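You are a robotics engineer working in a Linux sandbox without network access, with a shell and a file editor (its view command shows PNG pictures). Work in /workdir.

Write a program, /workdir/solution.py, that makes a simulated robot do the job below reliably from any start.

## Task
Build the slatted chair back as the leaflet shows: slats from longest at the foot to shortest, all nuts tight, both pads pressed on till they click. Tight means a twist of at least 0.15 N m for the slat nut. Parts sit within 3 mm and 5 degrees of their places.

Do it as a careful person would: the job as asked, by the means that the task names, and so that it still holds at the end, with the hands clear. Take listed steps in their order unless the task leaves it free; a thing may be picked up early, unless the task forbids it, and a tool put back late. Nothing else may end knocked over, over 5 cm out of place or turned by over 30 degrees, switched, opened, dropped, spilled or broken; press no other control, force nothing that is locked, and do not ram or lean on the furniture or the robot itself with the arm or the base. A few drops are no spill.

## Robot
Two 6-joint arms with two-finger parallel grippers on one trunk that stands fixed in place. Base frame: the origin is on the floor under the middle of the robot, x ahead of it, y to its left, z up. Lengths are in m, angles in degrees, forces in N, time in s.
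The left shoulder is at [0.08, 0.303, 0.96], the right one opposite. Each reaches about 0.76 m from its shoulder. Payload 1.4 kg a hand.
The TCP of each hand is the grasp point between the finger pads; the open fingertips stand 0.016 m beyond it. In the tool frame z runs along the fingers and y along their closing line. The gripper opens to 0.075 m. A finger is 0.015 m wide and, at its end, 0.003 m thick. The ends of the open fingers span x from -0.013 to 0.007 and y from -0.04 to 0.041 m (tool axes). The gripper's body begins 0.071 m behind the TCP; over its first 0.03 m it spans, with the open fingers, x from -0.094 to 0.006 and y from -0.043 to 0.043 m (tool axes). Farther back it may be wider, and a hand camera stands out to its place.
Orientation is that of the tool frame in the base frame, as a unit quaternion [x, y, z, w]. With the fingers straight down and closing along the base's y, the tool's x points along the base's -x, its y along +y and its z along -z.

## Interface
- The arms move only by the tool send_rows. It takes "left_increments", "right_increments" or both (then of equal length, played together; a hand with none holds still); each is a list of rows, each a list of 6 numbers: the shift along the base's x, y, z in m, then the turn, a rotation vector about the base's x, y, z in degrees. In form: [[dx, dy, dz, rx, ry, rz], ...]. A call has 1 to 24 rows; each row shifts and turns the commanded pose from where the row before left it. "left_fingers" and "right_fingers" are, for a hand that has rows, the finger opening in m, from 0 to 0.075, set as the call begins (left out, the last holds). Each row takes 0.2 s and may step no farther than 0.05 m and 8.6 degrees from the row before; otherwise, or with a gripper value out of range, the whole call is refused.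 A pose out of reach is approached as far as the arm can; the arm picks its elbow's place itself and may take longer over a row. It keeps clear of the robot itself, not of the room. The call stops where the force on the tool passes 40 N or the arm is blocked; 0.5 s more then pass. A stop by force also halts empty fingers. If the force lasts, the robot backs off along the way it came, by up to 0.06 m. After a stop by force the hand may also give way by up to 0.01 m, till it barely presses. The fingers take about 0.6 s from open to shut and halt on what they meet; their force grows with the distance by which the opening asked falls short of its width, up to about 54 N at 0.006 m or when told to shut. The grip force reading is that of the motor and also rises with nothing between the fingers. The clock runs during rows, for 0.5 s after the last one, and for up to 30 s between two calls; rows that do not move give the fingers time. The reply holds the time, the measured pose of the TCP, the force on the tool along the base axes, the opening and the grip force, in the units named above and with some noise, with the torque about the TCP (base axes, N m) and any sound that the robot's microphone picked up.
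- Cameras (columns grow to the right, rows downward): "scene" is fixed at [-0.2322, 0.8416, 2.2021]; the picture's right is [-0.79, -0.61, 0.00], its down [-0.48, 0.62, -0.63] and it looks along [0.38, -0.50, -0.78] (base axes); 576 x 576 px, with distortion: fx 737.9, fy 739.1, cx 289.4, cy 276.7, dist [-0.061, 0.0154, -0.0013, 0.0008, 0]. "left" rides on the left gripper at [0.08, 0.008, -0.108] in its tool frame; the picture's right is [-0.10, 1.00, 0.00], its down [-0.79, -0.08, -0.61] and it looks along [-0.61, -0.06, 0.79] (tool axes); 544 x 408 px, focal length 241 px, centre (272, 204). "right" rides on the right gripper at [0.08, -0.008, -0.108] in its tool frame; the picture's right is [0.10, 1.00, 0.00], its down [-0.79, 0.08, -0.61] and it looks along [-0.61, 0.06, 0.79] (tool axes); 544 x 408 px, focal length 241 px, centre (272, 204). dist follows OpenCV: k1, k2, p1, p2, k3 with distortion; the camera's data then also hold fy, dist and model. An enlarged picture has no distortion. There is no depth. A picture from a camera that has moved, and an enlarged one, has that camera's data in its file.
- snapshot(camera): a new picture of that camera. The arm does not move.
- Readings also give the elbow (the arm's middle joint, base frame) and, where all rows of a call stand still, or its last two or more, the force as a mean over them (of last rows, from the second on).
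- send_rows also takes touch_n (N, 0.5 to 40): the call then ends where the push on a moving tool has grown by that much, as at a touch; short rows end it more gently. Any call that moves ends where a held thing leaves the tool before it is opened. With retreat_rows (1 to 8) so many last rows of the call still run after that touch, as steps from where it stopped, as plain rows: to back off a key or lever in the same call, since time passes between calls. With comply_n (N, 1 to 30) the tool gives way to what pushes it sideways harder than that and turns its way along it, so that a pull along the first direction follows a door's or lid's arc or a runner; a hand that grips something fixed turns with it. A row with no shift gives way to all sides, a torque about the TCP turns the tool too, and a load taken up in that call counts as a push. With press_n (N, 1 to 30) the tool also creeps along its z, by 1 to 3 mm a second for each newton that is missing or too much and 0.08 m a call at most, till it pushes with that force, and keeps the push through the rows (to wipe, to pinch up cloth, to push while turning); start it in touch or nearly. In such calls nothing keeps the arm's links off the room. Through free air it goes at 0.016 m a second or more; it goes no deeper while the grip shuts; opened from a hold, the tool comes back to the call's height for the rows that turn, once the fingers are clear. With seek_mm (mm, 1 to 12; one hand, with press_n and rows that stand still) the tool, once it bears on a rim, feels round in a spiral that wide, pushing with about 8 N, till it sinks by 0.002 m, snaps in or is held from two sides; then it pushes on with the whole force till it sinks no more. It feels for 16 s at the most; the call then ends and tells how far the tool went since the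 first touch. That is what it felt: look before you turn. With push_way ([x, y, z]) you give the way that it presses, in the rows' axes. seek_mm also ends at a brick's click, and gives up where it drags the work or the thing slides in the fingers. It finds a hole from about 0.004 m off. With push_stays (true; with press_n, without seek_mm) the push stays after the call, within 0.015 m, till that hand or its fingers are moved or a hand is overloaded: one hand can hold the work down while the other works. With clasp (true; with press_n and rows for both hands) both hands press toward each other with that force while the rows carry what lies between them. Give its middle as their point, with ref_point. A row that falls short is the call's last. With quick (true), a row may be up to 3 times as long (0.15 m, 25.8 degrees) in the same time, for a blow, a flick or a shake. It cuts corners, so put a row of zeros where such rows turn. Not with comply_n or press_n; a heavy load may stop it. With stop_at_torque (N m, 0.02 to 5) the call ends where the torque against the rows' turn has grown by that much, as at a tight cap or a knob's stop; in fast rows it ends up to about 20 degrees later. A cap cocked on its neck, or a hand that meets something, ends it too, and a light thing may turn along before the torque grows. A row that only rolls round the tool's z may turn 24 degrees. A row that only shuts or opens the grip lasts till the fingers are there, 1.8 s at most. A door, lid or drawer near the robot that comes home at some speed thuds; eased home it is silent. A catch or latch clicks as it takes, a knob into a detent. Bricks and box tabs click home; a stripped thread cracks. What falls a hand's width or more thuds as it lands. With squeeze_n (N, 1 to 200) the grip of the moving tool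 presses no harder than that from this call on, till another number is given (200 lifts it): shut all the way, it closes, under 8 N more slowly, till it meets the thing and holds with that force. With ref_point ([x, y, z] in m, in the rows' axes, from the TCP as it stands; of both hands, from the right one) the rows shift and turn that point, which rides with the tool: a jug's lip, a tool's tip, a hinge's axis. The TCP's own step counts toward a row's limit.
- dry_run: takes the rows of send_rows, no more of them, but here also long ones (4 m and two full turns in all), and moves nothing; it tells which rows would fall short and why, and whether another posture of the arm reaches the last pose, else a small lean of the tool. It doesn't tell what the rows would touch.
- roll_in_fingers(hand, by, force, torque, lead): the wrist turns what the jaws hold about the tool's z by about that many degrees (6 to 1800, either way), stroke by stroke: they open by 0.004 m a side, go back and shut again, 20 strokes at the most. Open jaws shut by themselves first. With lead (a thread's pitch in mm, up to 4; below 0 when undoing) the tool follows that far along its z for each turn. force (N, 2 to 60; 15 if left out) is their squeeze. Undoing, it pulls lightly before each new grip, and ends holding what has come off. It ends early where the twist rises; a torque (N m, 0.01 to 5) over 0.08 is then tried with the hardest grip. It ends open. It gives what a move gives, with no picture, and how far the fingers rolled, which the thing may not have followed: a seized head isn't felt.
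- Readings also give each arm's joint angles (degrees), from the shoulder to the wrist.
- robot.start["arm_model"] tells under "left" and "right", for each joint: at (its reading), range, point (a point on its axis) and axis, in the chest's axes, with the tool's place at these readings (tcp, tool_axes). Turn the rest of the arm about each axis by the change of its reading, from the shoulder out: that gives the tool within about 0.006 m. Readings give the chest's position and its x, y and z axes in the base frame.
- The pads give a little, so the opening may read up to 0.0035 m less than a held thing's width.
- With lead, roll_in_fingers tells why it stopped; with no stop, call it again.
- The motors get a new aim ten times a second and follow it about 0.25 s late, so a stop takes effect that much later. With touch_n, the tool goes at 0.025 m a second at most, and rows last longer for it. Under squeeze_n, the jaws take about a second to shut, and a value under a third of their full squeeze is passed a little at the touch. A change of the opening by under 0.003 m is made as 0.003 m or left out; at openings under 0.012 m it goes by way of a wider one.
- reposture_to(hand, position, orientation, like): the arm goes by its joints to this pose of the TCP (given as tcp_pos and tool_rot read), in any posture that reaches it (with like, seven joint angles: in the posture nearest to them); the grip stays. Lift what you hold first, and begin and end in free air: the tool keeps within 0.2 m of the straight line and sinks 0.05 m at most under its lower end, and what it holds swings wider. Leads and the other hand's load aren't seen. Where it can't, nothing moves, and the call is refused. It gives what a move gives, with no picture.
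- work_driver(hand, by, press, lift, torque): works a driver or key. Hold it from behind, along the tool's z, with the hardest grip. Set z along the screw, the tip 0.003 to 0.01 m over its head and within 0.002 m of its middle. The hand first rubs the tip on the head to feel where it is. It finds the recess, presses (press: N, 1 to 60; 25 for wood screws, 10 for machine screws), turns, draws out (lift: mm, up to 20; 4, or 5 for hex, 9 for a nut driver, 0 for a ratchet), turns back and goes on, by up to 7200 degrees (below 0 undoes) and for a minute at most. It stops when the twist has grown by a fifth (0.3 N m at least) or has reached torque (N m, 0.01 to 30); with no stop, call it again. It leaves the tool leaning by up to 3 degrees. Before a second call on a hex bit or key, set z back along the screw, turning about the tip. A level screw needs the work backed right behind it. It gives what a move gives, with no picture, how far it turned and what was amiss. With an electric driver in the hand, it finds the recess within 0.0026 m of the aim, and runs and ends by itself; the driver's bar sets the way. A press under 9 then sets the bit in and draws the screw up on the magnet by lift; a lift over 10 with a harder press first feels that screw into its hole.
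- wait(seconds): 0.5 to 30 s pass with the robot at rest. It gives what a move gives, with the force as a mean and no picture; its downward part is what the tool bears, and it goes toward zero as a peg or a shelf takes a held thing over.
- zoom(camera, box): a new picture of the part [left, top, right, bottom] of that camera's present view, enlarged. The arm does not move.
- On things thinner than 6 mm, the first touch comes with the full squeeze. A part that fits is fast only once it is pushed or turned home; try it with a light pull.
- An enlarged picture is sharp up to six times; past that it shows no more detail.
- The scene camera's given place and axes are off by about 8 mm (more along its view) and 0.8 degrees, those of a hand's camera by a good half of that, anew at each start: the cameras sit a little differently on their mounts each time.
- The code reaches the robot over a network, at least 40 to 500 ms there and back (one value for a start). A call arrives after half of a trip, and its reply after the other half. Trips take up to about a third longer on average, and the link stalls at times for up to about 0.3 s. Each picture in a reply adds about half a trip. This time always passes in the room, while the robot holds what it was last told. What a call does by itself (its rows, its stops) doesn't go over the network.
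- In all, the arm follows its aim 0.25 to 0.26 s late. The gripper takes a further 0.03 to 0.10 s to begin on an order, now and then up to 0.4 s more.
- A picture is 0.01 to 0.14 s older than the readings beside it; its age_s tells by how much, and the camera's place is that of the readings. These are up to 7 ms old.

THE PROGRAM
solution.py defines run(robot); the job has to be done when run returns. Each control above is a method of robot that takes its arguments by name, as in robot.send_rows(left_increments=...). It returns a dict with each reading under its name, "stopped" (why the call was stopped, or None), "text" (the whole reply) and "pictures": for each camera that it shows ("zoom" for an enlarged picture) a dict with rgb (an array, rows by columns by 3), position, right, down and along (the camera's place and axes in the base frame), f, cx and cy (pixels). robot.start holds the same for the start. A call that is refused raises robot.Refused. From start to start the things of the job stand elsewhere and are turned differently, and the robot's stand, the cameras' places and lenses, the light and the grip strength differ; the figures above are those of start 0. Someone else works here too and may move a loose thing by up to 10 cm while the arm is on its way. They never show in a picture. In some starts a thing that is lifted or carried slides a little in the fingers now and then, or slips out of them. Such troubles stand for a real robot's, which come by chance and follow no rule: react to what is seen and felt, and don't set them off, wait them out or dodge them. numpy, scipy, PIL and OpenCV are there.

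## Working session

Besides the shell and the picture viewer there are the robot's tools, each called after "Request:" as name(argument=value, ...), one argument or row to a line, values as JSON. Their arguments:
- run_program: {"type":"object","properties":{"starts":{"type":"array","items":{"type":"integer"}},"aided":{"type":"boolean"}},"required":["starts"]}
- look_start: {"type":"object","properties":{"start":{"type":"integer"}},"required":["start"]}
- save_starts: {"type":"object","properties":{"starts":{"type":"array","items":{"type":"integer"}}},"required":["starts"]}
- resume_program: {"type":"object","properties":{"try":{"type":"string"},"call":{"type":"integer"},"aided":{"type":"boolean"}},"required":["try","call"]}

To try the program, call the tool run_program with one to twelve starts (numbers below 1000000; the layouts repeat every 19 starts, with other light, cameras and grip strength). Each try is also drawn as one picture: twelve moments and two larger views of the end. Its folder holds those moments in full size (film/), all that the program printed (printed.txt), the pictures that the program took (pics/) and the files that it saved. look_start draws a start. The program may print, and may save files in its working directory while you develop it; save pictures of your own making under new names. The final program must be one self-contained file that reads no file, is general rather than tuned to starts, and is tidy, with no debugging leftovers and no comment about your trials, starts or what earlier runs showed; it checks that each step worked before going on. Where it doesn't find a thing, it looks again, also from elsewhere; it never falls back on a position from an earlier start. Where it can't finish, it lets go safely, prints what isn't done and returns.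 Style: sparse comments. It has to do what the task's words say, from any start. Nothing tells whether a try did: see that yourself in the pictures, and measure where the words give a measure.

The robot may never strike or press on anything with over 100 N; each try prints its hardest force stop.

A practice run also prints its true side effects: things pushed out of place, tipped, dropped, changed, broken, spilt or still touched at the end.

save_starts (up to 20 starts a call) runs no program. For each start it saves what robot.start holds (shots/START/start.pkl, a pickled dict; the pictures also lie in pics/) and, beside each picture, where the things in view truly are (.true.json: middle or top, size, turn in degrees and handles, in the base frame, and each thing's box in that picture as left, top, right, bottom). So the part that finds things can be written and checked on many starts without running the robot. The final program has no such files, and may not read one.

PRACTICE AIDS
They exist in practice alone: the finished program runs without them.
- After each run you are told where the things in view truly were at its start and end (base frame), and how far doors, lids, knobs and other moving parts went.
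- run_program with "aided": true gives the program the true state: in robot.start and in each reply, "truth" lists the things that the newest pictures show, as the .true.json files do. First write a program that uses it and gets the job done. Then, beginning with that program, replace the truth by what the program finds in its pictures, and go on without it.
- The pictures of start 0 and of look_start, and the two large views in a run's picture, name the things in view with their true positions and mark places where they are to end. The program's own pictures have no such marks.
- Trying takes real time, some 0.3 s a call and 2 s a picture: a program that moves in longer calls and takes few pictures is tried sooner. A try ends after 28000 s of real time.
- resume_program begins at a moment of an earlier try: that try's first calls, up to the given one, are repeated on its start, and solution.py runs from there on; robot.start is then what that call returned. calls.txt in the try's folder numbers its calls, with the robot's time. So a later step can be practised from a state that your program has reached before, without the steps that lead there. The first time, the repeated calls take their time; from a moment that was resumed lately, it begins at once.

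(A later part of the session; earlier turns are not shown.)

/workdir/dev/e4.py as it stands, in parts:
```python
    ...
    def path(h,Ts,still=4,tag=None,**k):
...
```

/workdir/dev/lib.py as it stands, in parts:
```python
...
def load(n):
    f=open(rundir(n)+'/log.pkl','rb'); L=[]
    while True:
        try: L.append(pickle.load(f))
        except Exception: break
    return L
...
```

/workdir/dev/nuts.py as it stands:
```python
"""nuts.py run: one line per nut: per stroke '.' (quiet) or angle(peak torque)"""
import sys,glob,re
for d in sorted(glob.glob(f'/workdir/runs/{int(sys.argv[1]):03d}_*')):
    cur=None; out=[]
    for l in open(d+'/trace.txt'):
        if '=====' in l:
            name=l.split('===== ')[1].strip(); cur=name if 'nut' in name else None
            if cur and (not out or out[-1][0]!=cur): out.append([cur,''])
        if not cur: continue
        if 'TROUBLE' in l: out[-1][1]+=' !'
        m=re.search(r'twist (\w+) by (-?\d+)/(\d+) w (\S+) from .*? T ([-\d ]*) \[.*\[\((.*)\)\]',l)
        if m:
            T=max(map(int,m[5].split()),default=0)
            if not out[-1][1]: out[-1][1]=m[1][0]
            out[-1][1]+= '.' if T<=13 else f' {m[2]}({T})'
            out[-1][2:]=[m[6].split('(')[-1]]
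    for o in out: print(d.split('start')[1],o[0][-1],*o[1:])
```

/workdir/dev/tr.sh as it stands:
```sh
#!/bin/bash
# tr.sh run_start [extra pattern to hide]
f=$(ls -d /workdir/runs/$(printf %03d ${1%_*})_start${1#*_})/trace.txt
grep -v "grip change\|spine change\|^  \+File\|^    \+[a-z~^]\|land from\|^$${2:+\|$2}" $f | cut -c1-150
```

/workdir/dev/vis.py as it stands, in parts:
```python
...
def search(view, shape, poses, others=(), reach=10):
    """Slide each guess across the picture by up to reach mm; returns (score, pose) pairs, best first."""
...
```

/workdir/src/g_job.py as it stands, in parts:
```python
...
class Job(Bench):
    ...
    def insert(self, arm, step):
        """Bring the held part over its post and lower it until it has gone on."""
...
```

```bash
cd /workdir; python3 dev/nuts.py 34; dev/tr.sh 34_18 | grep "twist" | sed -n '1,16p' | cut -c1-210; grep -n "twist" runs/034_start18/trace.txt | sed -n '9,13p' | cut -c1-260; dev/tr.sh 34_18 | grep -B14 -A3 "TROUBLE" | cut -c1-140 | head -90
```

```text
18 1 l......... 150(31) 13(33) 0.783, 135.0
18 2 r.......... 89(32) 1(35) 0.783, -42.0
18 3 r. !........ 121(31) 9(34) 0.783, -46.0
18 4  !.......... 120(31) 5(31) 0.783, -98.0
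  67  649.5 twist left by 229/232 w 24.4 from [ 0.2  0.3 -0.3] T 4 -1 4 3 4 1 6 3 3 4 4 5 3 [ 0. -1.  7.] [(0.764, -91.0), (0.789, -90.0)]
  84  668.9 twist left by 228/232 w 23.4 from [-0.2  0.4 -0.8] T 4 5 4 3 6 3 4 3 -1 4 4 3 4 [ 0. -1.  5.] [(0.764, -91.0), (0.788, 56.0)]
 103  690.9 twist left by 229/232 w 23.4 from [-0.2  0.9 -0. ] T 6 9 8 2 3 5 6 5 5 3 7 8 9 [ 0. -1.  5.] [(0.764, -91.0), (0.787, -168.0)]
 120  710.2 twist left by 229/232 w 23.4 from [-0.1  1.3 -1.3] T 4 2 7 6 4 3 2 8 3 3 5 7 5 [-1.  0.  7.] [(0.764, -91.0), (0.787, -34.0)]
 139  732.0 twist left by 229/232 w 23.4 from [0.1 1.  0.1] T 4 3 4 5 4 3 5 3 8 2 8 3 4 [ 2. -1.  0.] [(0.764, -90.0), (0.786, 102.0)]
 156  750.9 twist left by 228/232 w 23.4 from [-0.6  0.7 -0.8] T 6 4 6 3 3 8 6 3 2 3 10 2 3 [-1. -0.  6.] [(0.764, -90.0), (0.786, -123.0)]
 173  770.3 twist left by 230/232 w 23.4 from [ 0.2  1.7 -1.3] T 6 2 8 4 4 3 2 6 5 4 5 6 8 [ 0. -0.  6.] [(0.764, -90.0), (0.785, 11.0)]
 190  789.5 twist left by 228/232 w 23.4 from [-0.5  0.4 -1.8] T 6 -2 4 5 4 6 5 7 3 4 4 2 3 [-1.  0.  6.] [(0.764, -90.0), (0.784, 147.0)]
 209  810.7 twist left by 229/232 w 23.4 from [ 0.3  0.2 -0.1] T 5 3 3 6 2 3 6 2 6 3 5 0 7 [ 1. -0.  0.] [(0.764, -90.0), (0.784, -79.0)]
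 222  826.9 twist left by 150/156 w 23.4 from [-0.4  0.5 -0.7] T 6 1 3 5 8 0 4 10 31 [ 0. -2.  6.] [(0.764, -90.0), (0.783, 135.0)]
 230  838.5 twist left by 13/16 w 23.4 from [-0.2  0.2 -0.7] T 15 9 1 33 [-3.  2.  4.] [(0.764, -90.0), (0.783, 135.0)]
 298  935.2 twist right by 229/232 w 23.4 from [1.2 0.  0.9] T 2 5 7 5 1 6 3 7 6 3 4 3 6 [-0.  2.  4.] [(0.764, -90.0), (0.789, 89.0)]
 318  957.3 twist right by 229/232 w 24.4 from [ 0.2 -0.1 -0.4] T 4 4 3 5 4 7 6 6 4 9 5 4 7 [1. 0. 4.] [(0.764, -90.0), (0.788, -125.0)]
 337  979.6 twist right by 229/232 w 24.8 from [-0.6 -0.  -0.1] T 7 5 5 4 3 4 4 2 6 7 5 5 7 [-0.  1. -0.] [(0.764, -90.0), (0.787, 25.0)]
 356 1001.2 twist right by 229/232 w 23.4 from [0.2 0.5 0.6] T 5 3 4 2 5 6 4 5 6 4 3 5 3 [1. 3. 0.] [(0.764, -90.0), (0.787, 179.0)]
 373 1019.9 twist right by 229/232 w 24.4 from [ 0.2 -0.1 -0.4] T 6 2 4 6 4 3 6 3 7 5 4 2 1 [0. 0. 6.] [(0.764, -90.0), (0.786, -34.0)]
71: 209  810.7 twist left by 229/232 w 23.4 from [ 0.3  0.2 -0.1] T 5 3 3 6 2 3 6 2 6 3 5 0 7 [ 1. -0.  0.] [(0.764, -90.0), (0.784, -79.0)]
74: 222  826.9 twist left by 150/156 w 23.4 from [-0.4  0.5 -0.7] T 6 1 3 5 8 0 4 10 31 [ 0. -2.  6.] [(0.764, -90.0), (0.783, 135.0)]
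77: 230  838.5 twist left by 13/16 w 23.4 from [-0.2  0.2 -0.7] T 15 9 1 33 [-3.  2.  4.] [(0.764, -90.0), (0.783, 135.0)]
117: 298  935.2 twist right by 229/232 w 23.4 from [1.2 0.  0.9] T 2 5 7 5 1 6 3 7 6 3 4 3 6 [-0.  2.  4.] [(0.764, -90.0), (0.789, 89.0)]
122: 318  957.3 twist right by 229/232 w 24.4 from [ 0.2 -0.1 -0.4] T 4 4 3 5 4 7 6 6 4 9 5 4 7 [1. 0. 4.] [(0.764, -90.0), (0.788, -125.0)]
 508 1189.5 pushed: miss [-0.93 -0.89  1.    0.01 -0.5  -0.18] force [-0.07  0.02  1.07]
 509 1191.1 grasp right miss [-2.89 -0.46 -3.17  0.01  0.08 -0.15] width 25.1
 512 1193.2 insert right
 515 1197.5 sight: part at [-4.78  3.19 16.05 -0.91 -0.42]
 518 1202.9 pushed: miss [-0.43 -0.09 -1.39 -0.04  0.06  0.2 ] force [-1.13 -0.57  0.47]
 520 1202.9 sight: part at [ 0.99 -1.66  3.5  -0.87 -0.53]
 524 1208.3 landed    [-0.3  -0.67 -2.88  0.14  0.45 -0.07] pulses 3 [-0.41 -0.4   0.95]
 525 1210.1 pushed: miss [-0.11  0.15  1.91  0.23  0.04 -0.32] force [0.5  0.99 5.18]
 527 1210.1 sight: part at [ 0.06  0.36 -6.68 -0.75 -0.97]
 532 1217.8 recognise nut 0.80 n 308 [328.14 -75.61 791.86] yaw -45.5 slope 0.2 moved [ 0.2   0.18  0.51  0.5  -0.53 44.71]
 532 1217.8 sits True [ 0.43  0.18  6.31  0.5  -0.53 44.71]
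 537 1229.0 pushed: miss [-1.26 -0.34  0.11 -0.39  0.26 -0.08] force [-0.49  0.09  0.79]
 551 1240.5 twist right by 229/232 w 23.8 from [-0.4  0.3 -0.4] T 1 5 3 1 7 5 5 6 6 3 0 1 1 [-0. -0.  6.] [(0.764, -90.0), (0.789, 82.0)]
 552 1240.5    ! ["right hand out of reach, approached as far as the arm can: row 1 (row 1: the arm can't take that pose from thi"]
 552 1241.9 TROUBLE in go : the right arm was stopped on its way
 552 1241.9 recover
 556 1246.8 ===== nut 3
 560 1252.1 recognise nut 0.79 n 312 [327.53 -75.86 790.45] yaw -99.4 slope 0.3 moved [-0.58  0.33  0.6   0.08 -0.83 -9.23]
--
 859 1596.0 sight: part at [-1.23  0.02  5.73  0.45 -0.52]
 868 1606.5 landed    [ 1.21  0.57  3.36 -0.07  0.47  0.36] pulses 8 [-1.09 -0.34  5.32]
 869 1608.7 pushed: miss [2.39 1.92 9.62 0.05 0.2  0.4 ] force [ 2.11  2.53 11.4 ]
 871 1608.7 sight: part at [ 2.82  2.96 -1.7   0.34  0.73]
 873 1612.7 pushed: miss [-1.63  0.47 -0.57 -0.09  0.39  0.18] force [-0.55  0.33  0.69]
 875 1612.7 sight: part at [-2.7  -0.82  6.4  -0.33 -0.21]
 880 1619.5 landed    [1.47 0.96 4.13 0.33 0.11 0.12] pulses 4 [-1.01 -0.7   5.  ]
 881 1621.7 pushed: miss [ 2.37  2.09 10.24  0.3  -0.08  0.18] force [ 1.5   2.18 10.29]
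 883 1621.7 sight: part at [ 3.77  3.22 -1.5   0.23  0.6 ]
 885 1626.2 pushed: miss [-1.52 -1.69 -2.21 -0.16  0.37 -0.05] force [-0.46 -0.31  0.73]
 887 1626.2 sight: part at [-3.11 -1.78  5.34  0.28 -1.41]
 893 1633.7 landed    [ 2.82  1.78  4.55  1.11  0.02 -0.43] pulses 5 [-1.14 -0.33  6.44]
 894 1635.9 pushed: miss [ 3.06  2.47 11.33  0.62 -0.5  -0.06] force [ 2.21  2.52 12.56]
 896 1635.9 sight: part at [ 4.02  2.95 -1.15  0.74  2.26]
 896 1635.9 TROUBLE in insert : the nut does not go on
 896 1635.9 recover
 898 1638.5 ===== nut 4
 900 1638.5 insert right
--
1211 2013.6 pushed: miss [ 1.94 -2.73  4.16 -0.34  0.65 -0.38] force [ 1.1  -1.08  7.94]
1215 2018.8 pressed right [-0.51 -3.14 19.84] clicks 0 deep 32
1219 2027.8 pushed: miss [-2.7  -0.74  4.83  0.12  0.22 -0.28] force [-0.14 -0.09  2.65]
1224 2033.3    ! ['heard: snap']
1224 2034.7 pressed left [-0.16  0.83 20.43] clicks 1 deep 54
1226 2037.5 ===== pad 2
1229 2045.8 look right [ 446.62 -336.48] from [ 282.08 -336.05 1023.03] yaw -0.1 slope 20.8
1230 2045.8 recognise pad 0.74 n 250 [ 571.85 -401.27  765.5 ] yaw -89.8 slope 0.3 moved [ -6.15   6.73   7.54  -0.31  -0.16 105.23]
1230 2045.8 plan [ 571.85 -401.27  765.5 ] yaw -89.8 slope 0.3 cost 2.8 ('right', 'tool yaw 90 tilt -8 lean -3')
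1233 2055.7 recognise pad 0.86 n 180 [ 579.63 -407.18  764.02] yaw -90.7 slope 0.0 moved [ 7.78 -5.91 -1.48  0.09  0.28 -0.94]
1233 2055.7 plan [ 579.63 -407.18  764.02] yaw -90.7 slope 0.0 cost 3.1 ('right', 'tool yaw 89 tilt -8 lean -6')
1235 2060.2 pushed: miss [ 2.36  2.92  4.81 -0.07 -0.08  0.18] force [ 0.08 -0.03  0.62]
1239 2065.4 landed    [-0.12  0.73  4.96 -1.68  0.58  0.17] pulses 3 [ 0.02 -0.05  0.63]
1241 2068.5 landed    [ 2.17  0.12  9.51 -2.14  0.28  0.18] pulses 1 [-1.31  0.09  0.78]
1241 2068.5 TROUBLE in grasp : the fingers do not get down beside the pad
1241 2068.5 recover
1244 2073.3 ===== pad 2
1246 2078.1 look right [ 579.63 -407.18] from [ 417.87 -400.66 1022.69] yaw 0.4 slope 20.0
1247 2078.1 recognise pad 0.82 n 214 [ 582.72 -402.64  764.76] yaw -90.0 slope 30.3 moved [   2.72   -0.64    6.79   47.04   -0.21 -173.7 ]
1247 2078.1 plan [ 582.72 -402.64  764.76] yaw -90.0 slope 30.3 cost 8.7 ('right', 'tool yaw -87 tilt -15 lean 18')
1250 2085.6 recognise pad 0.75 n 208 [ 586.8  -404.31  764.15] yaw -90.2 slope 27.1 moved [ 4.09 -1.67 -0.61 -0.19  3.21 -0.27]
1250 2085.6 plan [ 586.8  -404.31  764.15] yaw -90.2 slope 27.1 cost 8.1 ('right', 'tool yaw -91 tilt 8 lean 18')
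1252 2091.4 pushed: miss [ 0.82 -1.1   6.34 -0.13 -0.06 -0.35] force [ 0.38 -0.46  4.28]
1253 2093.2 landed    [ 0.8  -0.77  6.35 -0.12 -0.01 -0.3 ] pulses 0 [-3.35  0.51  2.49]
1254 2095.0 landed    [ 1.01 -0.32  6.62 -0.12 -0.05 -0.25] pulses 0 [-0.53 -0.41  2.53]
1254 2095.0 TROUBLE in grasp : the fingers do not get down beside the pad
1254 2095.0 recover
1257 2099.6 ===== pad 2
1259 2104.4 look right [ 586.8  -404.31] from [ 422.8  -397.48 1020.82] yaw -0.3 slope 20.4
```

```bash
cd /workdir; dev/tr.sh 34_18 twist | sed -n '/===== nut 4/,/sits/p' | cut -c1-130 | head -90; cat dev/jl.py; python3 dev/jl.py 34_18 549 553 right | cut -c1-220
```

```text
 749 1472.8 ===== nut 4
 751 1477.4 look right [ 446.62 -336.48] from [ 280.28 -338.9  1021.82] yaw -0.2 slope 20.9
 752 1477.4 recognise nut 0.80 n 320 [ 497.45 -365.44  757.14] yaw 26.9 slope 7.5 moved [ 5.45 -1.44 -4.82 -5.33 -5.4  26.9 ]
 752 1477.4 plan [ 497.45 -365.44  757.14] yaw 26.9 slope 7.5 cost 0.4 ('right', 'tool yaw -18 tilt 0 lean -2')
 755 1482.0 recognise nut 0.80 n 314 [ 495.62 -365.99  759.87] yaw 27.2 slope 8.3 moved [-1.83 -0.56  2.73  0.3  -1.03  0.32]
 755 1482.0 plan [ 495.62 -365.99  759.87] yaw 27.2 slope 8.3 cost 0.3 ('right', 'tool yaw -18 tilt 0 lean -1')
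 757 1486.0 pushed: miss [-0.25 -3.08  2.15 -0.11 -0.12 -0.38] force [ 0.11 -0.18  0.91]
 759 1488.5 landed    [-0.39 -0.83  1.44  0.45 -0.07 -0.31] pulses 1 [-2.11  0.32  0.69]
 760 1490.3 grasp right miss [-1.48 -0.67 -0.99  0.5   0.28 -0.31] width 25.1
 763 1492.5 insert right
 766 1497.2 sight: part at [ 0.36  0.22 18.77  1.49 -0.09]
 769 1502.6 pushed: miss [-1.03 -1.18 -0.75 -0.25  0.37  0.14] force [ 0.17 -0.57  0.55]
 771 1502.6 sight: part at [-1.91 -2.7   6.    1.74 -0.44]
 776 1509.0 landed    [ 1.47  0.95  3.32  0.69  0.46 -0.13] pulses 4 [-0.82 -0.53  5.23]
 777 1511.2 pushed: miss [ 2.31  1.22 10.82  0.34 -0.    0.04] force [0.99 1.38 8.6 ]
 779 1511.2 sight: part at [ 4.08  2.52 -1.54  0.64  0.92]
 781 1515.2 pushed: miss [-1.51 -0.32 -0.47 -0.19  0.4   0.07] force [-0.02 -0.18  0.75]
 783 1515.2 sight: part at [-2.05 -1.19  5.9  -0.63  0.42]
 788 1521.8 landed    [ 1.56  0.81  2.91  0.22  0.11 -0.61] pulses 4 [-1.45 -0.6   5.06]
 789 1524.0 pushed: miss [ 2.57  0.85  9.74  0.16 -0.05 -0.62] force [0.69 1.38 8.95]
 791 1524.0 sight: part at [ 3.13  2.07 -1.58 -0.03 -1.05]
 793 1528.2 pushed: miss [-1.22  0.    0.16 -0.2   0.33  0.08] force [ 0.35 -0.01  0.83]
 795 1528.2 sight: part at [-2.1  -1.32  6.96  0.73 -0.18]
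 799 1533.8 landed    [ 1.97  1.55  3.83 -0.06 -0.3   0.18] pulses 3 [-1.04 -0.32  5.72]
 800 1536.0 pushed: miss [ 2.92  2.04 10.28  0.05 -0.45  0.11] force [ 1.54  1.62 10.26]
 802 1536.0 sight: part at [ 4.13  2.75 -1.96  0.38  1.37]
 804 1540.0 pushed: miss [-3.04 -0.46 -0.5  -0.39  0.62 -0.12] force [-0.52 -0.08  0.52]
 806 1540.0 sight: part at [-4.13 -1.35  6.5  -0.79 -0.96]
 814 1549.6 landed    [ 1.62  1.31  3.97  0.39 -0.38  0.43] pulses 7 [-0.8   0.1   4.68]
 815 1551.8 pushed: miss [ 2.65  2.29 10.06  0.43 -0.63  0.13] force [1.08 1.45 8.58]
 817 1551.8 sight: part at [ 2.88  2.89 -0.22  0.61  1.23]
 819 1556.0 pushed: miss [-1.15 -3.86 -1.03 -0.13  0.43 -0.42] force [-0.12  0.    1.01]
 821 1556.0 sight: part at [-1.73 -4.01  4.74 -0.31  0.86]
 825 1561.3 landed    [ 1.36  1.26  3.32  1.09 -0.63 -0.64] pulses 3 [-1.04 -0.26  5.21]
 826 1563.5 pushed: miss [ 2.02  1.78 10.3   0.82 -0.61 -0.42] force [-0.93  0.23  9.02]
 828 1563.5 sight: part at [ 3.4   2.76 -1.41 -0.94 -1.2 ]
 830 1567.5 pushed: miss [-1.07 -1.67 -0.67 -0.25  0.3   0.01] force [-0.21  0.26  0.73]
 832 1567.5 sight: part at [-2.18 -2.61  5.88  0.1  -0.96]
 840 1577.0 landed    [ 1.89  1.19  3.43  0.91  0.3  -0.64] pulses 7 [-0.85 -0.1   6.16]
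 841 1579.2 pushed: miss [ 2.9   0.96 10.22  0.32 -0.06 -0.28] force [1.02 1.46 9.12]
 843 1579.2 sight: part at [ 3.88  1.71 -1.47  0.6   1.2 ]
 845 1583.2 pushed: miss [-0.31 -0.14 -0.76 -0.16  0.1   0.5 ] force [0.11 0.47 0.81]
 847 1583.2 sight: part at [-0.99 -0.67  5.17  0.53 -0.94]
 852 1589.8 landed    [ 1.51  0.68  2.86  0.9   1.32 -0.51] pulses 4 [-1.16 -0.66  4.91]
 853 1592.0 pushed: miss [ 2.56  1.37  9.47 -0.14  0.47 -0.09] force [ 2.38  2.27 10.38]
 855 1592.0 sight: part at [ 2.7   1.63 -1.54 -0.04  0.13]
 857 1596.0 pushed: miss [-0.85  0.6  -0.42 -0.22  0.11  0.14] force [-0.31  0.24  0.61]
 859 1596.0 sight: part at [-1.23  0.02  5.73  0.45 -0.52]
 868 1606.5 landed    [ 1.21  0.57  3.36 -0.07  0.47  0.36] pulses 8 [-1.09 -0.34  5.32]
 869 1608.7 pushed: miss [2.39 1.92 9.62 0.05 0.2  0.4 ] force [ 2.11  2.53 11.4 ]
 871 1608.7 sight: part at [ 2.82  2.96 -1.7   0.34  0.73]
 873 1612.7 pushed: miss [-1.63  0.47 -0.57 -0.09  0.39  0.18] force [-0.55  0.33  0.69]
 875 1612.7 sight: part at [-2.7  -0.82  6.4  -0.33 -0.21]
 880 1619.5 landed    [1.47 0.96 4.13 0.33 0.11 0.12] pulses 4 [-1.01 -0.7   5.  ]
 881 1621.7 pushed: miss [ 2.37  2.09 10.24  0.3  -0.08  0.18] force [ 1.5   2.18 10.29]
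 883 1621.7 sight: part at [ 3.77  3.22 -1.5   0.23  0.6 ]
 885 1626.2 pushed: miss [-1.52 -1.69 -2.21 -0.16  0.37 -0.05] force [-0.46 -0.31  0.73]
 887 1626.2 sight: part at [-3.11 -1.78  5.34  0.28 -1.41]
 893 1633.7 landed    [ 2.82  1.78  4.55  1.11  0.02 -0.43] pulses 5 [-1.14 -0.33  6.44]
 894 1635.9 pushed: miss [ 3.06  2.47 11.33  0.62 -0.5  -0.06] force [ 2.21  2.52 12.56]
 896 1635.9 sight: part at [ 4.02  2.95 -1.15  0.74  2.26]
 896 1635.9 TROUBLE in insert : the nut does not go on
 896 1635.9 recover
 898 1638.5 ===== nut 4
 900 1638.5 insert right
 903 1641.0 sight: part at [-2.45  0.13 21.6   0.03  0.4 ]
 906 1646.8 pushed: miss [ 0.33 -0.17 -0.33 -0.    0.01 -0.1 ] force [0.17 0.03 0.86]
 908 1646.8 sight: part at [ 1.38  0.73  0.44  1.03 -0.99]
 910 1651.0 pushed: miss [-0.64 -0.87 -2.41 -0.15  0.14 -0.14] force [-0.17 -0.17  0.64]
 912 1651.0 sight: part at [-1.53 -2.3   7.37  1.26  0.26]
 915 1655.6 landed    [1.31 0.75 2.07 0.43 0.34 0.28] pulses 2 [-1.47 -0.37  4.98]
 916 1657.8 pushed: miss [ 1.92  0.69  9.85  0.38  0.15 -0.14] force [0.47 0.96 8.39]
 918 1657.8 sight: part at [ 1.66  1.3   0.7  -1.33 -0.46]
 920 1662.0 pushed: miss [-0.05 -0.71 -2.18 -0.25  0.38 -0.15] force [-0.34 -0.38  1.17]
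 922 1662.0 sight: part at [-0.16 -0.95  4.07 -0.82 -0.69]
 931 1672.3 landed    [-1.   -0.25 -4.29 -0.65  0.76  0.55] pulses 8 [-0.84 -0.67  1.22]
 932 1674.3 pushed: miss [ 0.48  0.43  3.9  -0.14 -0.08  0.5 ] force [2.62 1.4  2.05]
 934 1674.3 sight: part at [-0.71 -0.21 -4.92 -0.8  -0.83]
 939 1681.2 recognise nut 0.80 n 312 [ 326.05 -156.48  791.53] yaw -90.8 slope 0.2 moved [ 0.15  0.07  1.01 -0.25 -0.15 -0.32]
 939 1681.2 sits True [ 0.62  0.05  6.48 -0.25 -0.15 -0.32]
"""jl.py run a b hand: joint readings per call"""
from lib import *
L=load(sys.argv[1]); h=sys.argv[4]
for i in range(int(sys.argv[2]),int(sys.argv[3])+1):
    name,k,r=L[i]
    if h+'_joint angles' in r:
        rows=np.array(k.get(h+'_increments',[[0]*6]))
        print(i,name[:5],len(rows),np.delete(r[h+'_joint angles'],2),np.array(r[h+'_tcp_pos'])*1000,np.array(r[h+'_ft_force']),'w',r[h+'_gripper_width'],'first',(rows[0]*[1e3,1e3,1e3,1,1,1]).round(1),(r['stopped'] or '')[:20])
549 send_ 1 [ 31.6  33.6 105.2  40.   88.5  71.4] [345.9 -70.5 795.7] [ 2.  -0.5  6.4] w 0.0234 first [ -0.2   0.1   0.1  -0.5   0.4 -20. ] 
550 send_ 1 [ 31.4  31.1 109.5  38.4  88.6  91. ] [345.1 -70.  795.6] [1.6 0.3 6.3] w 0.0234 first [ -0.2   0.2   0.   -0.5   0.4 -20. ] 
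551 send_ 1 [ 31.6  28.9 113.3  36.8  88.1 108. ] [344.4 -69.7 795.5] [-0.4 -0.4  5.6] w 0.0238 first [ -0.1   0.3  -0.   -0.4   0.3 -16. ] 
552 send_ 22 [ 31.4  28.8 113.5  36.8  87.8 109.5] [344.7 -69.8 795.8] [ 0.2  0.1 -0.3] w 0.0386 first [0. 0. 0. 0. 0. 0.] 
553 send_ 1 [ 31.4  28.8 113.4  36.8  87.8 109.5] [344.7 -69.8 795.8] [-0.1 -0.6 -0.3] w 0.0386 first [0. 0. 0. 0. 0. 0.] 
```

```bash
cd /workdir; sed -n '/^ 763/,/^ 795/p' runs/034_start18/trace.txt | cut -c1-130; python3 - <<'E'
import sys; sys.path.insert(0,'/workdir/dev')
from lib import *
L=load('34_18'); print(L[552][2]['text'][:500]); print({k:v for k,v in L[552][1].items() if 'incre' not in k}); print(np.array(L[552][1]['right_increments'])*[1e3,1e3,1e3,1,1,1])
E
python3 dev/jl.py 34_18 768 779 right | cut -c1-200; cat dev/rp.py
```

```text
 763 1492.5 grip change [-1.8   0.31 -2.45 -1.43  1.03 -0.4 ] score 0.84
 763 1492.5 insert right
 766 1497.2 grip change [ 0.15  0.06 -0.1  -0.51  0.31 -0.21] score 0.84
 766 1497.2 spine change [-0.37 -0.91 -1.49  0.14 -0.45  0.54] score 0.75 n 120
 766 1497.2 sight: part at [ 0.36  0.22 18.77  1.49 -0.09]
 769 1502.6 pushed: miss [-1.03 -1.18 -0.75 -0.25  0.37  0.14] force [ 0.17 -0.57  0.55]
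 771 1502.6 grip change [ 0.35  0.15 -0.34 -0.63  0.33 -0.01] score 0.83
 771 1502.6 spine change [-2.4   1.59 -1.25  0.43  0.29  1.  ] score 0.78 n 73
 771 1502.6 sight: part at [-1.91 -2.7   6.    1.74 -0.44]
 771 1502.6 land from [-1.91 -2.7   6.8  -0.48  0.76 -0.93]
 776 1509.0 landed    [ 1.47  0.95  3.32  0.69  0.46 -0.13] pulses 4 [-0.82 -0.53  5.23]
 777 1511.2 pushed: miss [ 2.31  1.22 10.82  0.34 -0.    0.04] force [0.99 1.38 8.6 ]
 779 1511.2 grip change [-0.42 -0.16  0.3   0.85 -0.17  0.06] score 0.83
 779 1511.2 spine change [ 0.59 -1.04  2.95 -0.03 -0.04 -0.73] score 0.79 n 125
 779 1511.2 sight: part at [ 4.08  2.52 -1.54  0.64  0.92]
 781 1515.2 pushed: miss [-1.51 -0.32 -0.47 -0.19  0.4   0.07] force [-0.02 -0.18  0.75]
 783 1515.2 grip change [ 0.06 -0.1  -0.11  0.62 -0.03  0.24] score 0.83
 783 1515.2 spine change [-0.18  0.49 -3.18 -0.34 -0.59  0.37] score 0.76 n 80
 783 1515.2 sight: part at [-2.05 -1.19  5.9  -0.63  0.42]
 783 1515.2 land from [-2.45 -1.6   7.78 -0.28  0.51 -0.47]
 788 1521.8 landed    [ 1.56  0.81  2.91  0.22  0.11 -0.61] pulses 4 [-1.45 -0.6   5.06]
 789 1524.0 pushed: miss [ 2.57  0.85  9.74  0.16 -0.05 -0.62] force [0.69 1.38 8.95]
 791 1524.0 grip change [-0.04  0.04  0.03 -0.44  0.07  0.18] score 0.83
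 791 1524.0 spine change [ 0.48 -0.98  2.93  0.24  0.6  -0.53] score 0.78 n 121
 791 1524.0 sight: part at [ 3.13  2.07 -1.58 -0.03 -1.05]
 793 1528.2 pushed: miss [-1.22  0.    0.16 -0.2   0.33  0.08] force [ 0.35 -0.01  0.83]
 795 1528.2 grip change [ 0.05 -0.09 -0.07  0.61 -0.01 -0.12] score 0.84
time: 1241.9
left_tcp_pos: [0.229, 0.5936, 0.8654]
left_tool_rot: [-0.416, 0.909, 0.027, 0.009]
left_ft_force: [0.4, 0.0, 0.2]
left_torque: [0.0, 0.01, 0.01]
left_gripper_width: 0.0746
left_gripper_force: 0.0
left_joint angles: [-57.9, 26.0, 0.0, 98.7, 52.8, 92.1, -8.8]
left_elbow: [0.132, 0.4149, 1.1969]
right_tcp_pos: [0.3447, -0.0698, 0.7958]
right_tool_rot: [0.63, 0.776, 0.014, -0.016]
right_ft_force: [0.2, 0.1, -0.3]
right_torque: [0.01, 0.0, 0.0]
right_gripper_width: 0.0386
right_gripper_f
{'quick': True, 'right_fingers': 0.038}
[[  0.     0.     0.     0.     0.     0.  ]
 [  0.     0.     0.     0.     0.     0.  ]
 [  8.66   5.82  17.72   2.34  -2.18   3.48]
 [ -0.23  -0.29  11.04  -0.    -0.    -0.  ]
 [ -5.08  -3.75 -14.33  -1.23   2.03   0.12]
 [ -0.29  -0.21   0.09   0.41  -0.56  20.36]
 [ -2.24   2.33   0.02   0.42  -0.54  20.87]
 [ -0.12  -0.13  -0.04   0.44  -0.52  20.36]
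 [ -0.05  -0.02  -0.08   0.46  -0.51  20.36]
 [  0.01   0.11  -0.1    0.48  -0.5   20.36]
 [  0.03   0.26  -0.09   0.5   -0.49  20.36]
 [  3.17   2.57  10.19   1.5   -1.85  -0.  ]
 [ -0.11   0.5   -0.05  -0.06  -0.97  20.35]
 [ -0.18   0.57   0.    -0.03  -0.99  20.35]
 [ -0.26   0.6    0.08  -0.    -1.01  20.35]
 [ -0.33   0.58   0.18   0.01  -1.04  20.34]
 [ -0.1    0.2    0.08  -0.05  -0.58  12.48]
 [  1.96  -2.38   0.12  -0.04  -0.58  11.97]
 [  0.     0.     0.     0.     0.     0.  ]
 [  0.     0.     0.     0.     0.     0.  ]
 [  0.     0.     0.     0.     0.     0.  ]
 [  0.     0.     0.     0.     0.     0.  ]]
768 send_ 5 [ 30.8  33.4 101.2  50.3  92.4 -14.1] [ 343.  -152.1  815.7] [-0.1 -0.5  0.5] w 0.0251 first [ -5.1  -1.3 -14.3  -0.5   2.6  -0.4] 
769 send_ 7 [ 31.   34.6 101.6  49.3  92.4 -13.9] [ 341.1 -151.6  807.5] [-0.7  0.1  1.6] w 0.0251 first [ 0.1 -0.8 -0.4  0.  -0.2 -1.2] 
772 send_ 2 [ 30.7  34.6 101.6  48.9  91.7 -14.9] [ 342.9 -150.9  806.9] [-0.7 -0.5  0.2] w 0.0251 first [10.6 11.1  4.1  4.4 -1.4  3. ] 
773 send_ 2 [ 30.7  34.6 101.5  48.4  91.7 -15. ] [ 345.  -150.   806.5] [-0.2  0.  -1. ] w 0.0251 first [12.   7.  -3.4  1.9 -2.7  1. ] 
774 send_ 2 [ 30.8  34.6 101.5  48.2  91.7 -15. ] [ 345.3 -149.2  806.4] [0.6 0.3 0.1] w 0.0251 first [ 9.1  5.1 -2.5  1.2 -2.2  0. ] 
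775 send_ 2 [ 30.9  34.6 101.6  48.   91.5 -15. ] [ 345.5 -147.8  806.1] [-0.3  0.5  0. ] w 0.0251 first [ 4.5  8.5 -2.4  2.5 -0.8 -0.1] 
776 send_ 7 [ 30.8  35.  101.5  48.1  91.6 -15. ] [ 344.6 -148.7  804.1] [-0.9  0.2  4.7] w 0.0251 first [-1.8 -1.4 -6.8 -0.3  1.  -0.2] 
777 send_ 8 [ 31.2  35.1 101.6  47.7  92.2 -14.6] [ 345.2 -147.7  803.4] [ 2.5  3.2 10.4] w 0.0251 first [ 1.8  0.9  4.6  0.1 -1.3 -0.3] 
"""rp.py run calls(1-3,7) [scale cols]: replays a run with its own program and draws the last fits on the pictures of those calls"""
import sys,runpy
exec(open('/workdir/dev/lib.py').read())
run_=sys.argv[1]; want=[k for part in sys.argv[2].split(',') for k in range(int(part.split('-')[0]),int(part.split('-')[-1])+1)]; last=max(want); scale=float(sys.argv[3]) if len(sys.argv)>3 else 1; cols=int(sys.argv[4]) if len(sys.argv)>4 else 2
r=Replay(run_,last+1); G={}; src=open(rundir(run_)+'/solution.py').read(); os.chdir('/workdir/tmp'); open('trace.txt','w')
exec(compile(src,'program.py','exec'),G)
views=[]; pic=G['Arm'].picture
def picture(a,*x,**k):
    v=pic(a,*x,**k); v.n=r.n; v.fits={}
    if r.n in want: views.append(v)
    return v
G['Arm'].picture=picture
f0=G['fit']
def fit_(vs,shape,T,prior,others=(),*a):
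    f=f0(vs,shape,T,prior,others,*a)
    for v in vs:
        if f.score>v.fits.get(id(shape),(0,))[0]: v.fits[id(shape)]=(f.score,shape,f.T,others)
    return f
G['fit']=fit_
try: G['run'](r)
except End as e: print(e)
ims=[]
for v in views:
    im=cv2.resize(v.rgb.astype(np.uint8),None,fx=scale,fy=scale,interpolation=cv2.INTER_AREA if scale<1 else cv2.INTER_CUBIC)
    im=(255*(im/255)**.75).astype(np.uint8)
    for k,(s,sh,T,o) in enumerate(v.fits.values()):
        for p in ((v.edges(sh,T,o)[1]+.5)*scale-.5).round().astype(int): im[p[1],p[0]:p[0]+2]=[(255,0,0),(255,255,0),(0,255,0)][k%3]
    cv2.putText(im,f'{v.n} '+' '.join('%.2f'%f[0] for f in v.fits.values()),(4,14),0,.5,(255,0,255),1); ims.append(im)
if ims: save(ims,cols)
```

```bash
cd /workdir; cat > dev/stuck.py <<'E'
"""stuck.py runs: per kind, tries per insertion and the heights seen when stuck"""
import sys,glob,re,collections
import numpy as np
np.set_printoptions(precision=1,suppress=True,linewidth=200)
def v(l): return np.array(re.search(r'\[(.*?)\]',l)[1].split(),float)
R=collections.defaultdict(list); N=collections.defaultdict(list)
for run in sys.argv[1:]:
  for d in sorted(glob.glob(f'/workdir/runs/{int(run):03d}_*')):
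    L=[l for l in open(d+'/trace.txt')]; kind=None; tries=None
    for i,l in enumerate(L):
        if '=====' in l: kind=l.split('===== ')[1].strip(); kind='slat' if 'slat' in kind else kind.split()[0]
        if ' insert ' in l and 'TROUBLE' not in l: tries=[0]; N[kind].append(tries)
        if 'landed' in l and i+1<len(L) and 'pushed' in L[i+1] and tries is not None:
            s=next((x for x in L[i+2:i+6] if 'sight:' in x),None); tries[0]+=1
            if s and v(s)[2]>-3.3: R[kind].append((v(l)[2]-.8,v(L[i+1])[2]-9,v(s)[2],np.hypot(*v(s)[:2])))
for k in N:
    A=np.array(R[k]).reshape(-1,4); print(k,'tries',np.bincount([t[0] for t in N[k]]),'stuck: landed/motor/sight/lateral median',np.median(A,0),'sd',A.std(0),'motor-sight',np.percentile(A[:,1]-A[:,2],[10,25,50,75,90]) if len(A) else '')
E
python3 dev/stuck.py 33; python3 dev/stuck.py 34;  python3 - <<'E'
import sys; sys.path.insert(0,'/workdir/dev')
from lib import *
L=load('34_18'); print(L[552][2]['text'][-700:])
E
python3 dev/jl.py 34_18 1233 1241 right | cut -c1-200
```

```text
buffer tries [ 0 32 13  2  1] stuck: landed/motor/sight/lateral median [-1.1 -1.7 -1.3  0.7] sd [0.8 0.9 0.7 0.8] motor-sight [-1.  -0.6 -0.3 -0.1  0.2]
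slat tries [ 0 46  1  0  0  0  0  1  3] stuck: landed/motor/sight/lateral median [-0.4 -0.2  0.3  2.2] sd [2.7 2.7 3.1 1.9] motor-sight [-1.9 -1.2 -0.4  0.2  0.4]
nut tries [ 0 30 12  1  0  1] stuck: landed/motor/sight/lateral median [ 0.5 -0.5 -0.2  1.9] sd [1.2 0.7 0.8 1.2] motor-sight [-1.3 -0.8 -0.5 -0.2  0.1]
pad tries [ 8 19  6] stuck: landed/motor/sight/lateral median [10.5  9.5 11.2  1.6] sd [5.  5.2 4.5 0.5] motor-sight [-4.  -3.2 -1.8 -1.6 -1.4]
nut tries [0 2 2 0 0 0 0 0 0 0 1] stuck: landed/motor/sight/lateral median [ 2.5  1.1 -1.5  4.2] sd [1.  0.6 0.8 1. ] motor-sight [0.3 1.8 2.5 2.9 3.3]
pad tries [0 1 1] stuck: landed/motor/sight/lateral median [1.9 1.1 4.6 2.2] sd [0. 0. 0. 0.] motor-sight [-3.5 -3.5 -3.5 -3.5 -3.5]
 [-57.9, 26.0, 0.0, 98.7, 52.8, 92.1, -8.8]
left_elbow: [0.132, 0.4149, 1.1969]
right_tcp_pos: [0.3447, -0.0698, 0.7958]
right_tool_rot: [0.63, 0.776, 0.014, -0.016]
right_ft_force: [0.2, 0.1, -0.3]
right_torque: [0.01, 0.0, 0.0]
right_gripper_width: 0.0386
right_gripper_force: 0.1
right_joint angles: [31.4, 28.8, 0.0, 113.5, 36.8, 87.8, 109.5]
right_elbow: [0.1859, -0.223, 1.1909]
right hand out of reach, approached as far as the arm can: row 1 (row 1: the arm can't take that pose from this posture; short by 0.0 m and 3.0 degrees)
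right joints allow a turn about the tool's z of: [0.0, -240.0]
chest position: [0.0, 0.0001, 0.96]
chest axes: [[1.0, 0.0, 0.0], [0.0, 1.0, 0.0], [0.0, 0.0, 1.0]]
1234 send_ 6 [ -3.6  69.1  41.3  63.8  96.5 -93.5] [ 598.3 -396.4  791.9] [ 0.3  0.4 -0.1] w 0.068 first [ 0.2  3.  -1.3  1.  -0.2 -1. ] 
1235 send_ 7 [ -3.6  70.3  42.1  60.6  96.4 -93.6] [ 604.1 -396.8  778.5] [ 0.8 -0.3  0.7] w 0.068 first [-2.8  3.4 -3.8  0.   1.2  1. ] 
1236 send_ 2 [ -3.4  70.2  41.7  61.   97.1 -93.6] [ 604.7 -397.2  782.1] [ 0.5 -0.3 -0.5] w 0.068 first [ 5.3 -4.9 22.  -3.3 -1.  -0.5] 
1237 send_ 2 [ -3.5  70.2  41.9  61.2  97.9 -93.6] [ 602.7 -399.3  782.2] [4.1 0.  0.1] w 0.068 first [-2.8 -9.6  3.9 -3.5  0.6 -0.5] 
1238 send_ 2 [ -3.4  70.2  42.1  60.8  98.3 -93.6] [ 603.3 -400.   781.7] [ 0.9 -0.7 -0.6] w 0.068 first [ 9.  -7.8  4.6 -2.8 -2.3 -0.3] 
1239 send_ 7 [ -3.4  70.3  42.4  60.9  98.3 -93.6] [ 601.5 -399.3  778.8] [-0.5  0.3  2.2] w 0.068 first [-1.5  0.8 -8.8 -0.4  0.6  0.1] 
1240 send_ 2 [ -3.3  70.2  41.6  61.2  98.7 -93.5] [ 603.8 -400.   784.1] [-3.6 -0.4 -0.4] w 0.068 first [16.1 -4.7 19.5 -1.8 -4.4 -0.1] 
1241 send_ 8 [ -3.3  70.6  41.   61.7  98.7 -93.5] [ 603.5 -399.9  783.4] [-1.2  0.5  1.6] w 0.068 first [-1.3 -0.5 -5.5 -0.4  0.7 -0.1] 
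```

```bash
cd /workdir; python3 - <<'E'
import sys; sys.path.insert(0,'/workdir/dev')
from lib import *
L=load('34_18')
for i in (1229,1233,1246,1250,1259):
    print(i,[(t['centre'],t['yaw'],t['tilt']) for t in L[i][2].get('truth',[]) if 'pad' in t['name'] and t['centre'][0]>.5])
L=load('33_18'); print(L[0][2]['arm_model']['right']['range'],L[0][2]['arm_model']['left']['range'])
E
dev/tr.sh 34_18 twist | sed -n '/^1257/,$p' | cut -c1-140 | head -24; python3 dev/rp.py 34_18 1230,1233,1247,1250 1 2
```

```text
1229 [([0.603, -0.396, 0.763], 0.0, 0)]
1233 [([0.603, -0.396, 0.763], 0.0, 0)]
1246 [([0.603, -0.396, 0.763], 0.0, 0)]
1250 [([0.603, -0.396, 0.763], 0.0, 0)]
1259 [([0.603, -0.396, 0.763], 0.0, 0)]
[[-148.0, 173.0], [-88.0, 118.0], [0.0, 0.0], [2.0, 175.0], [-88.0, 88.0], [2.0, 178.0], [-118.0, 118.0]] [[-148.0, 173.0], [-88.0, 118.0], [0.0, 0.0], [2.0, 175.0], [-88.0, 88.0], [2.0, 178.0], [-118.0, 118.0]]
1257 2099.6 ===== pad 2
1259 2104.4 look right [ 586.8  -404.31] from [ 422.8  -397.48 1020.82] yaw -0.3 slope 20.4
1260 2104.4 recognise pad 0.82 n 214 [ 583.91 -400.02  765.2 ] yaw 90.2 slope 30.2 moved [  1.91  -0.02   7.23  -0.06 -30.24   0.17]
1260 2104.4 plan [ 583.91 -400.02  765.2 ] yaw 90.2 slope 30.2 cost 8.7 ('right', 'tool yaw -87 tilt -15 lean 18')
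1263 2111.6 recognise pad 0.73 n 218 [ 586.38 -405.35  765.5 ] yaw 89.5 slope 27.9 moved [ 2.47 -5.33  0.3  -3.39  2.58 -1.61]
1263 2111.6 plan [ 586.38 -405.35  765.5 ] yaw 89.5 slope 27.9 cost 6.4 ('right', 'tool yaw -90 tilt 0 lean 13')
1265 2116.9 pushed: miss [ 1.73 -3.34  4.58 -0.18 -0.84 -0.43] force [-0.05 -0.16  0.85]
1267 2119.7 landed    [ 1.63 -1.29  3.52  0.33 -0.93 -0.27] pulses 1 [ 0.73 -0.28  3.01]
1268 2120.9 landed    [ 1.63 -1.29  3.52  0.33 -0.93 -0.27] pulses 0 [ 0.62 -0.81  3.3 ]
1269 2122.4 grasp right miss [ 1.76 -1.19  3.42  0.31 -0.98 -0.26] width 52.8
1272 2124.6 insert right
1275 2130.6 sight: part at [-4.63 -0.55 35.74 -2.94 -1.79]
1278 2135.9 pushed: miss [ 1.07  0.05  0.45  0.18 -0.32  0.08] force [-0.19  0.33  0.56]
1280 2135.9 sight: part at [ 2.02 -1.07  6.03  3.18 -3.61]
1287 2144.8 landed    [ 0.46  0.98  2.71 -0.42  0.26 -0.34] pulses 6 [-1.68 -1.58  2.52]
1288 2147.0 pushed: miss [ 0.11  2.58 10.08  1.    1.13 -0.29] force [ 0.54 -0.76  6.72]
1290 2147.0 sight: part at [ 1.3   1.8   4.62 -3.07  7.85]
1292 2151.3 pushed: miss [ 3.4  -0.45  1.76  0.02 -0.36 -0.38] force [ 0.29 -0.32  1.67]
1294 2151.3 sight: part at [ 3.68 -0.6   3.94 -1.04 -8.21]
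1296 2155.5 pushed: miss [ 0.17  0.96  1.68 -0.05 -0.18 -0.06] force [-0.34  0.05  1.01]
1298 2155.5 sight: part at [ 0.36  0.9   7.2  -2.09  9.41]
1303 2162.0 landed    [-0.02 -0.29 -0.33 -0.64 -0.06  0.16] pulses 4 [-0.73 -0.83  0.39]
1304 2164.1 pushed: miss [-1.64  0.48  3.84 -0.32 -0.12  0.23] force [-0.24 -0.25  1.83]
1306 2164.1 sight: part at [-1.48 -0.06 -4.04 -2.1   8.71]
Trying again: the right arm was stopped on its way.
Trying again: the nut does not go on.
Trying again: the fingers do not get down beside the pad.
log ends
```

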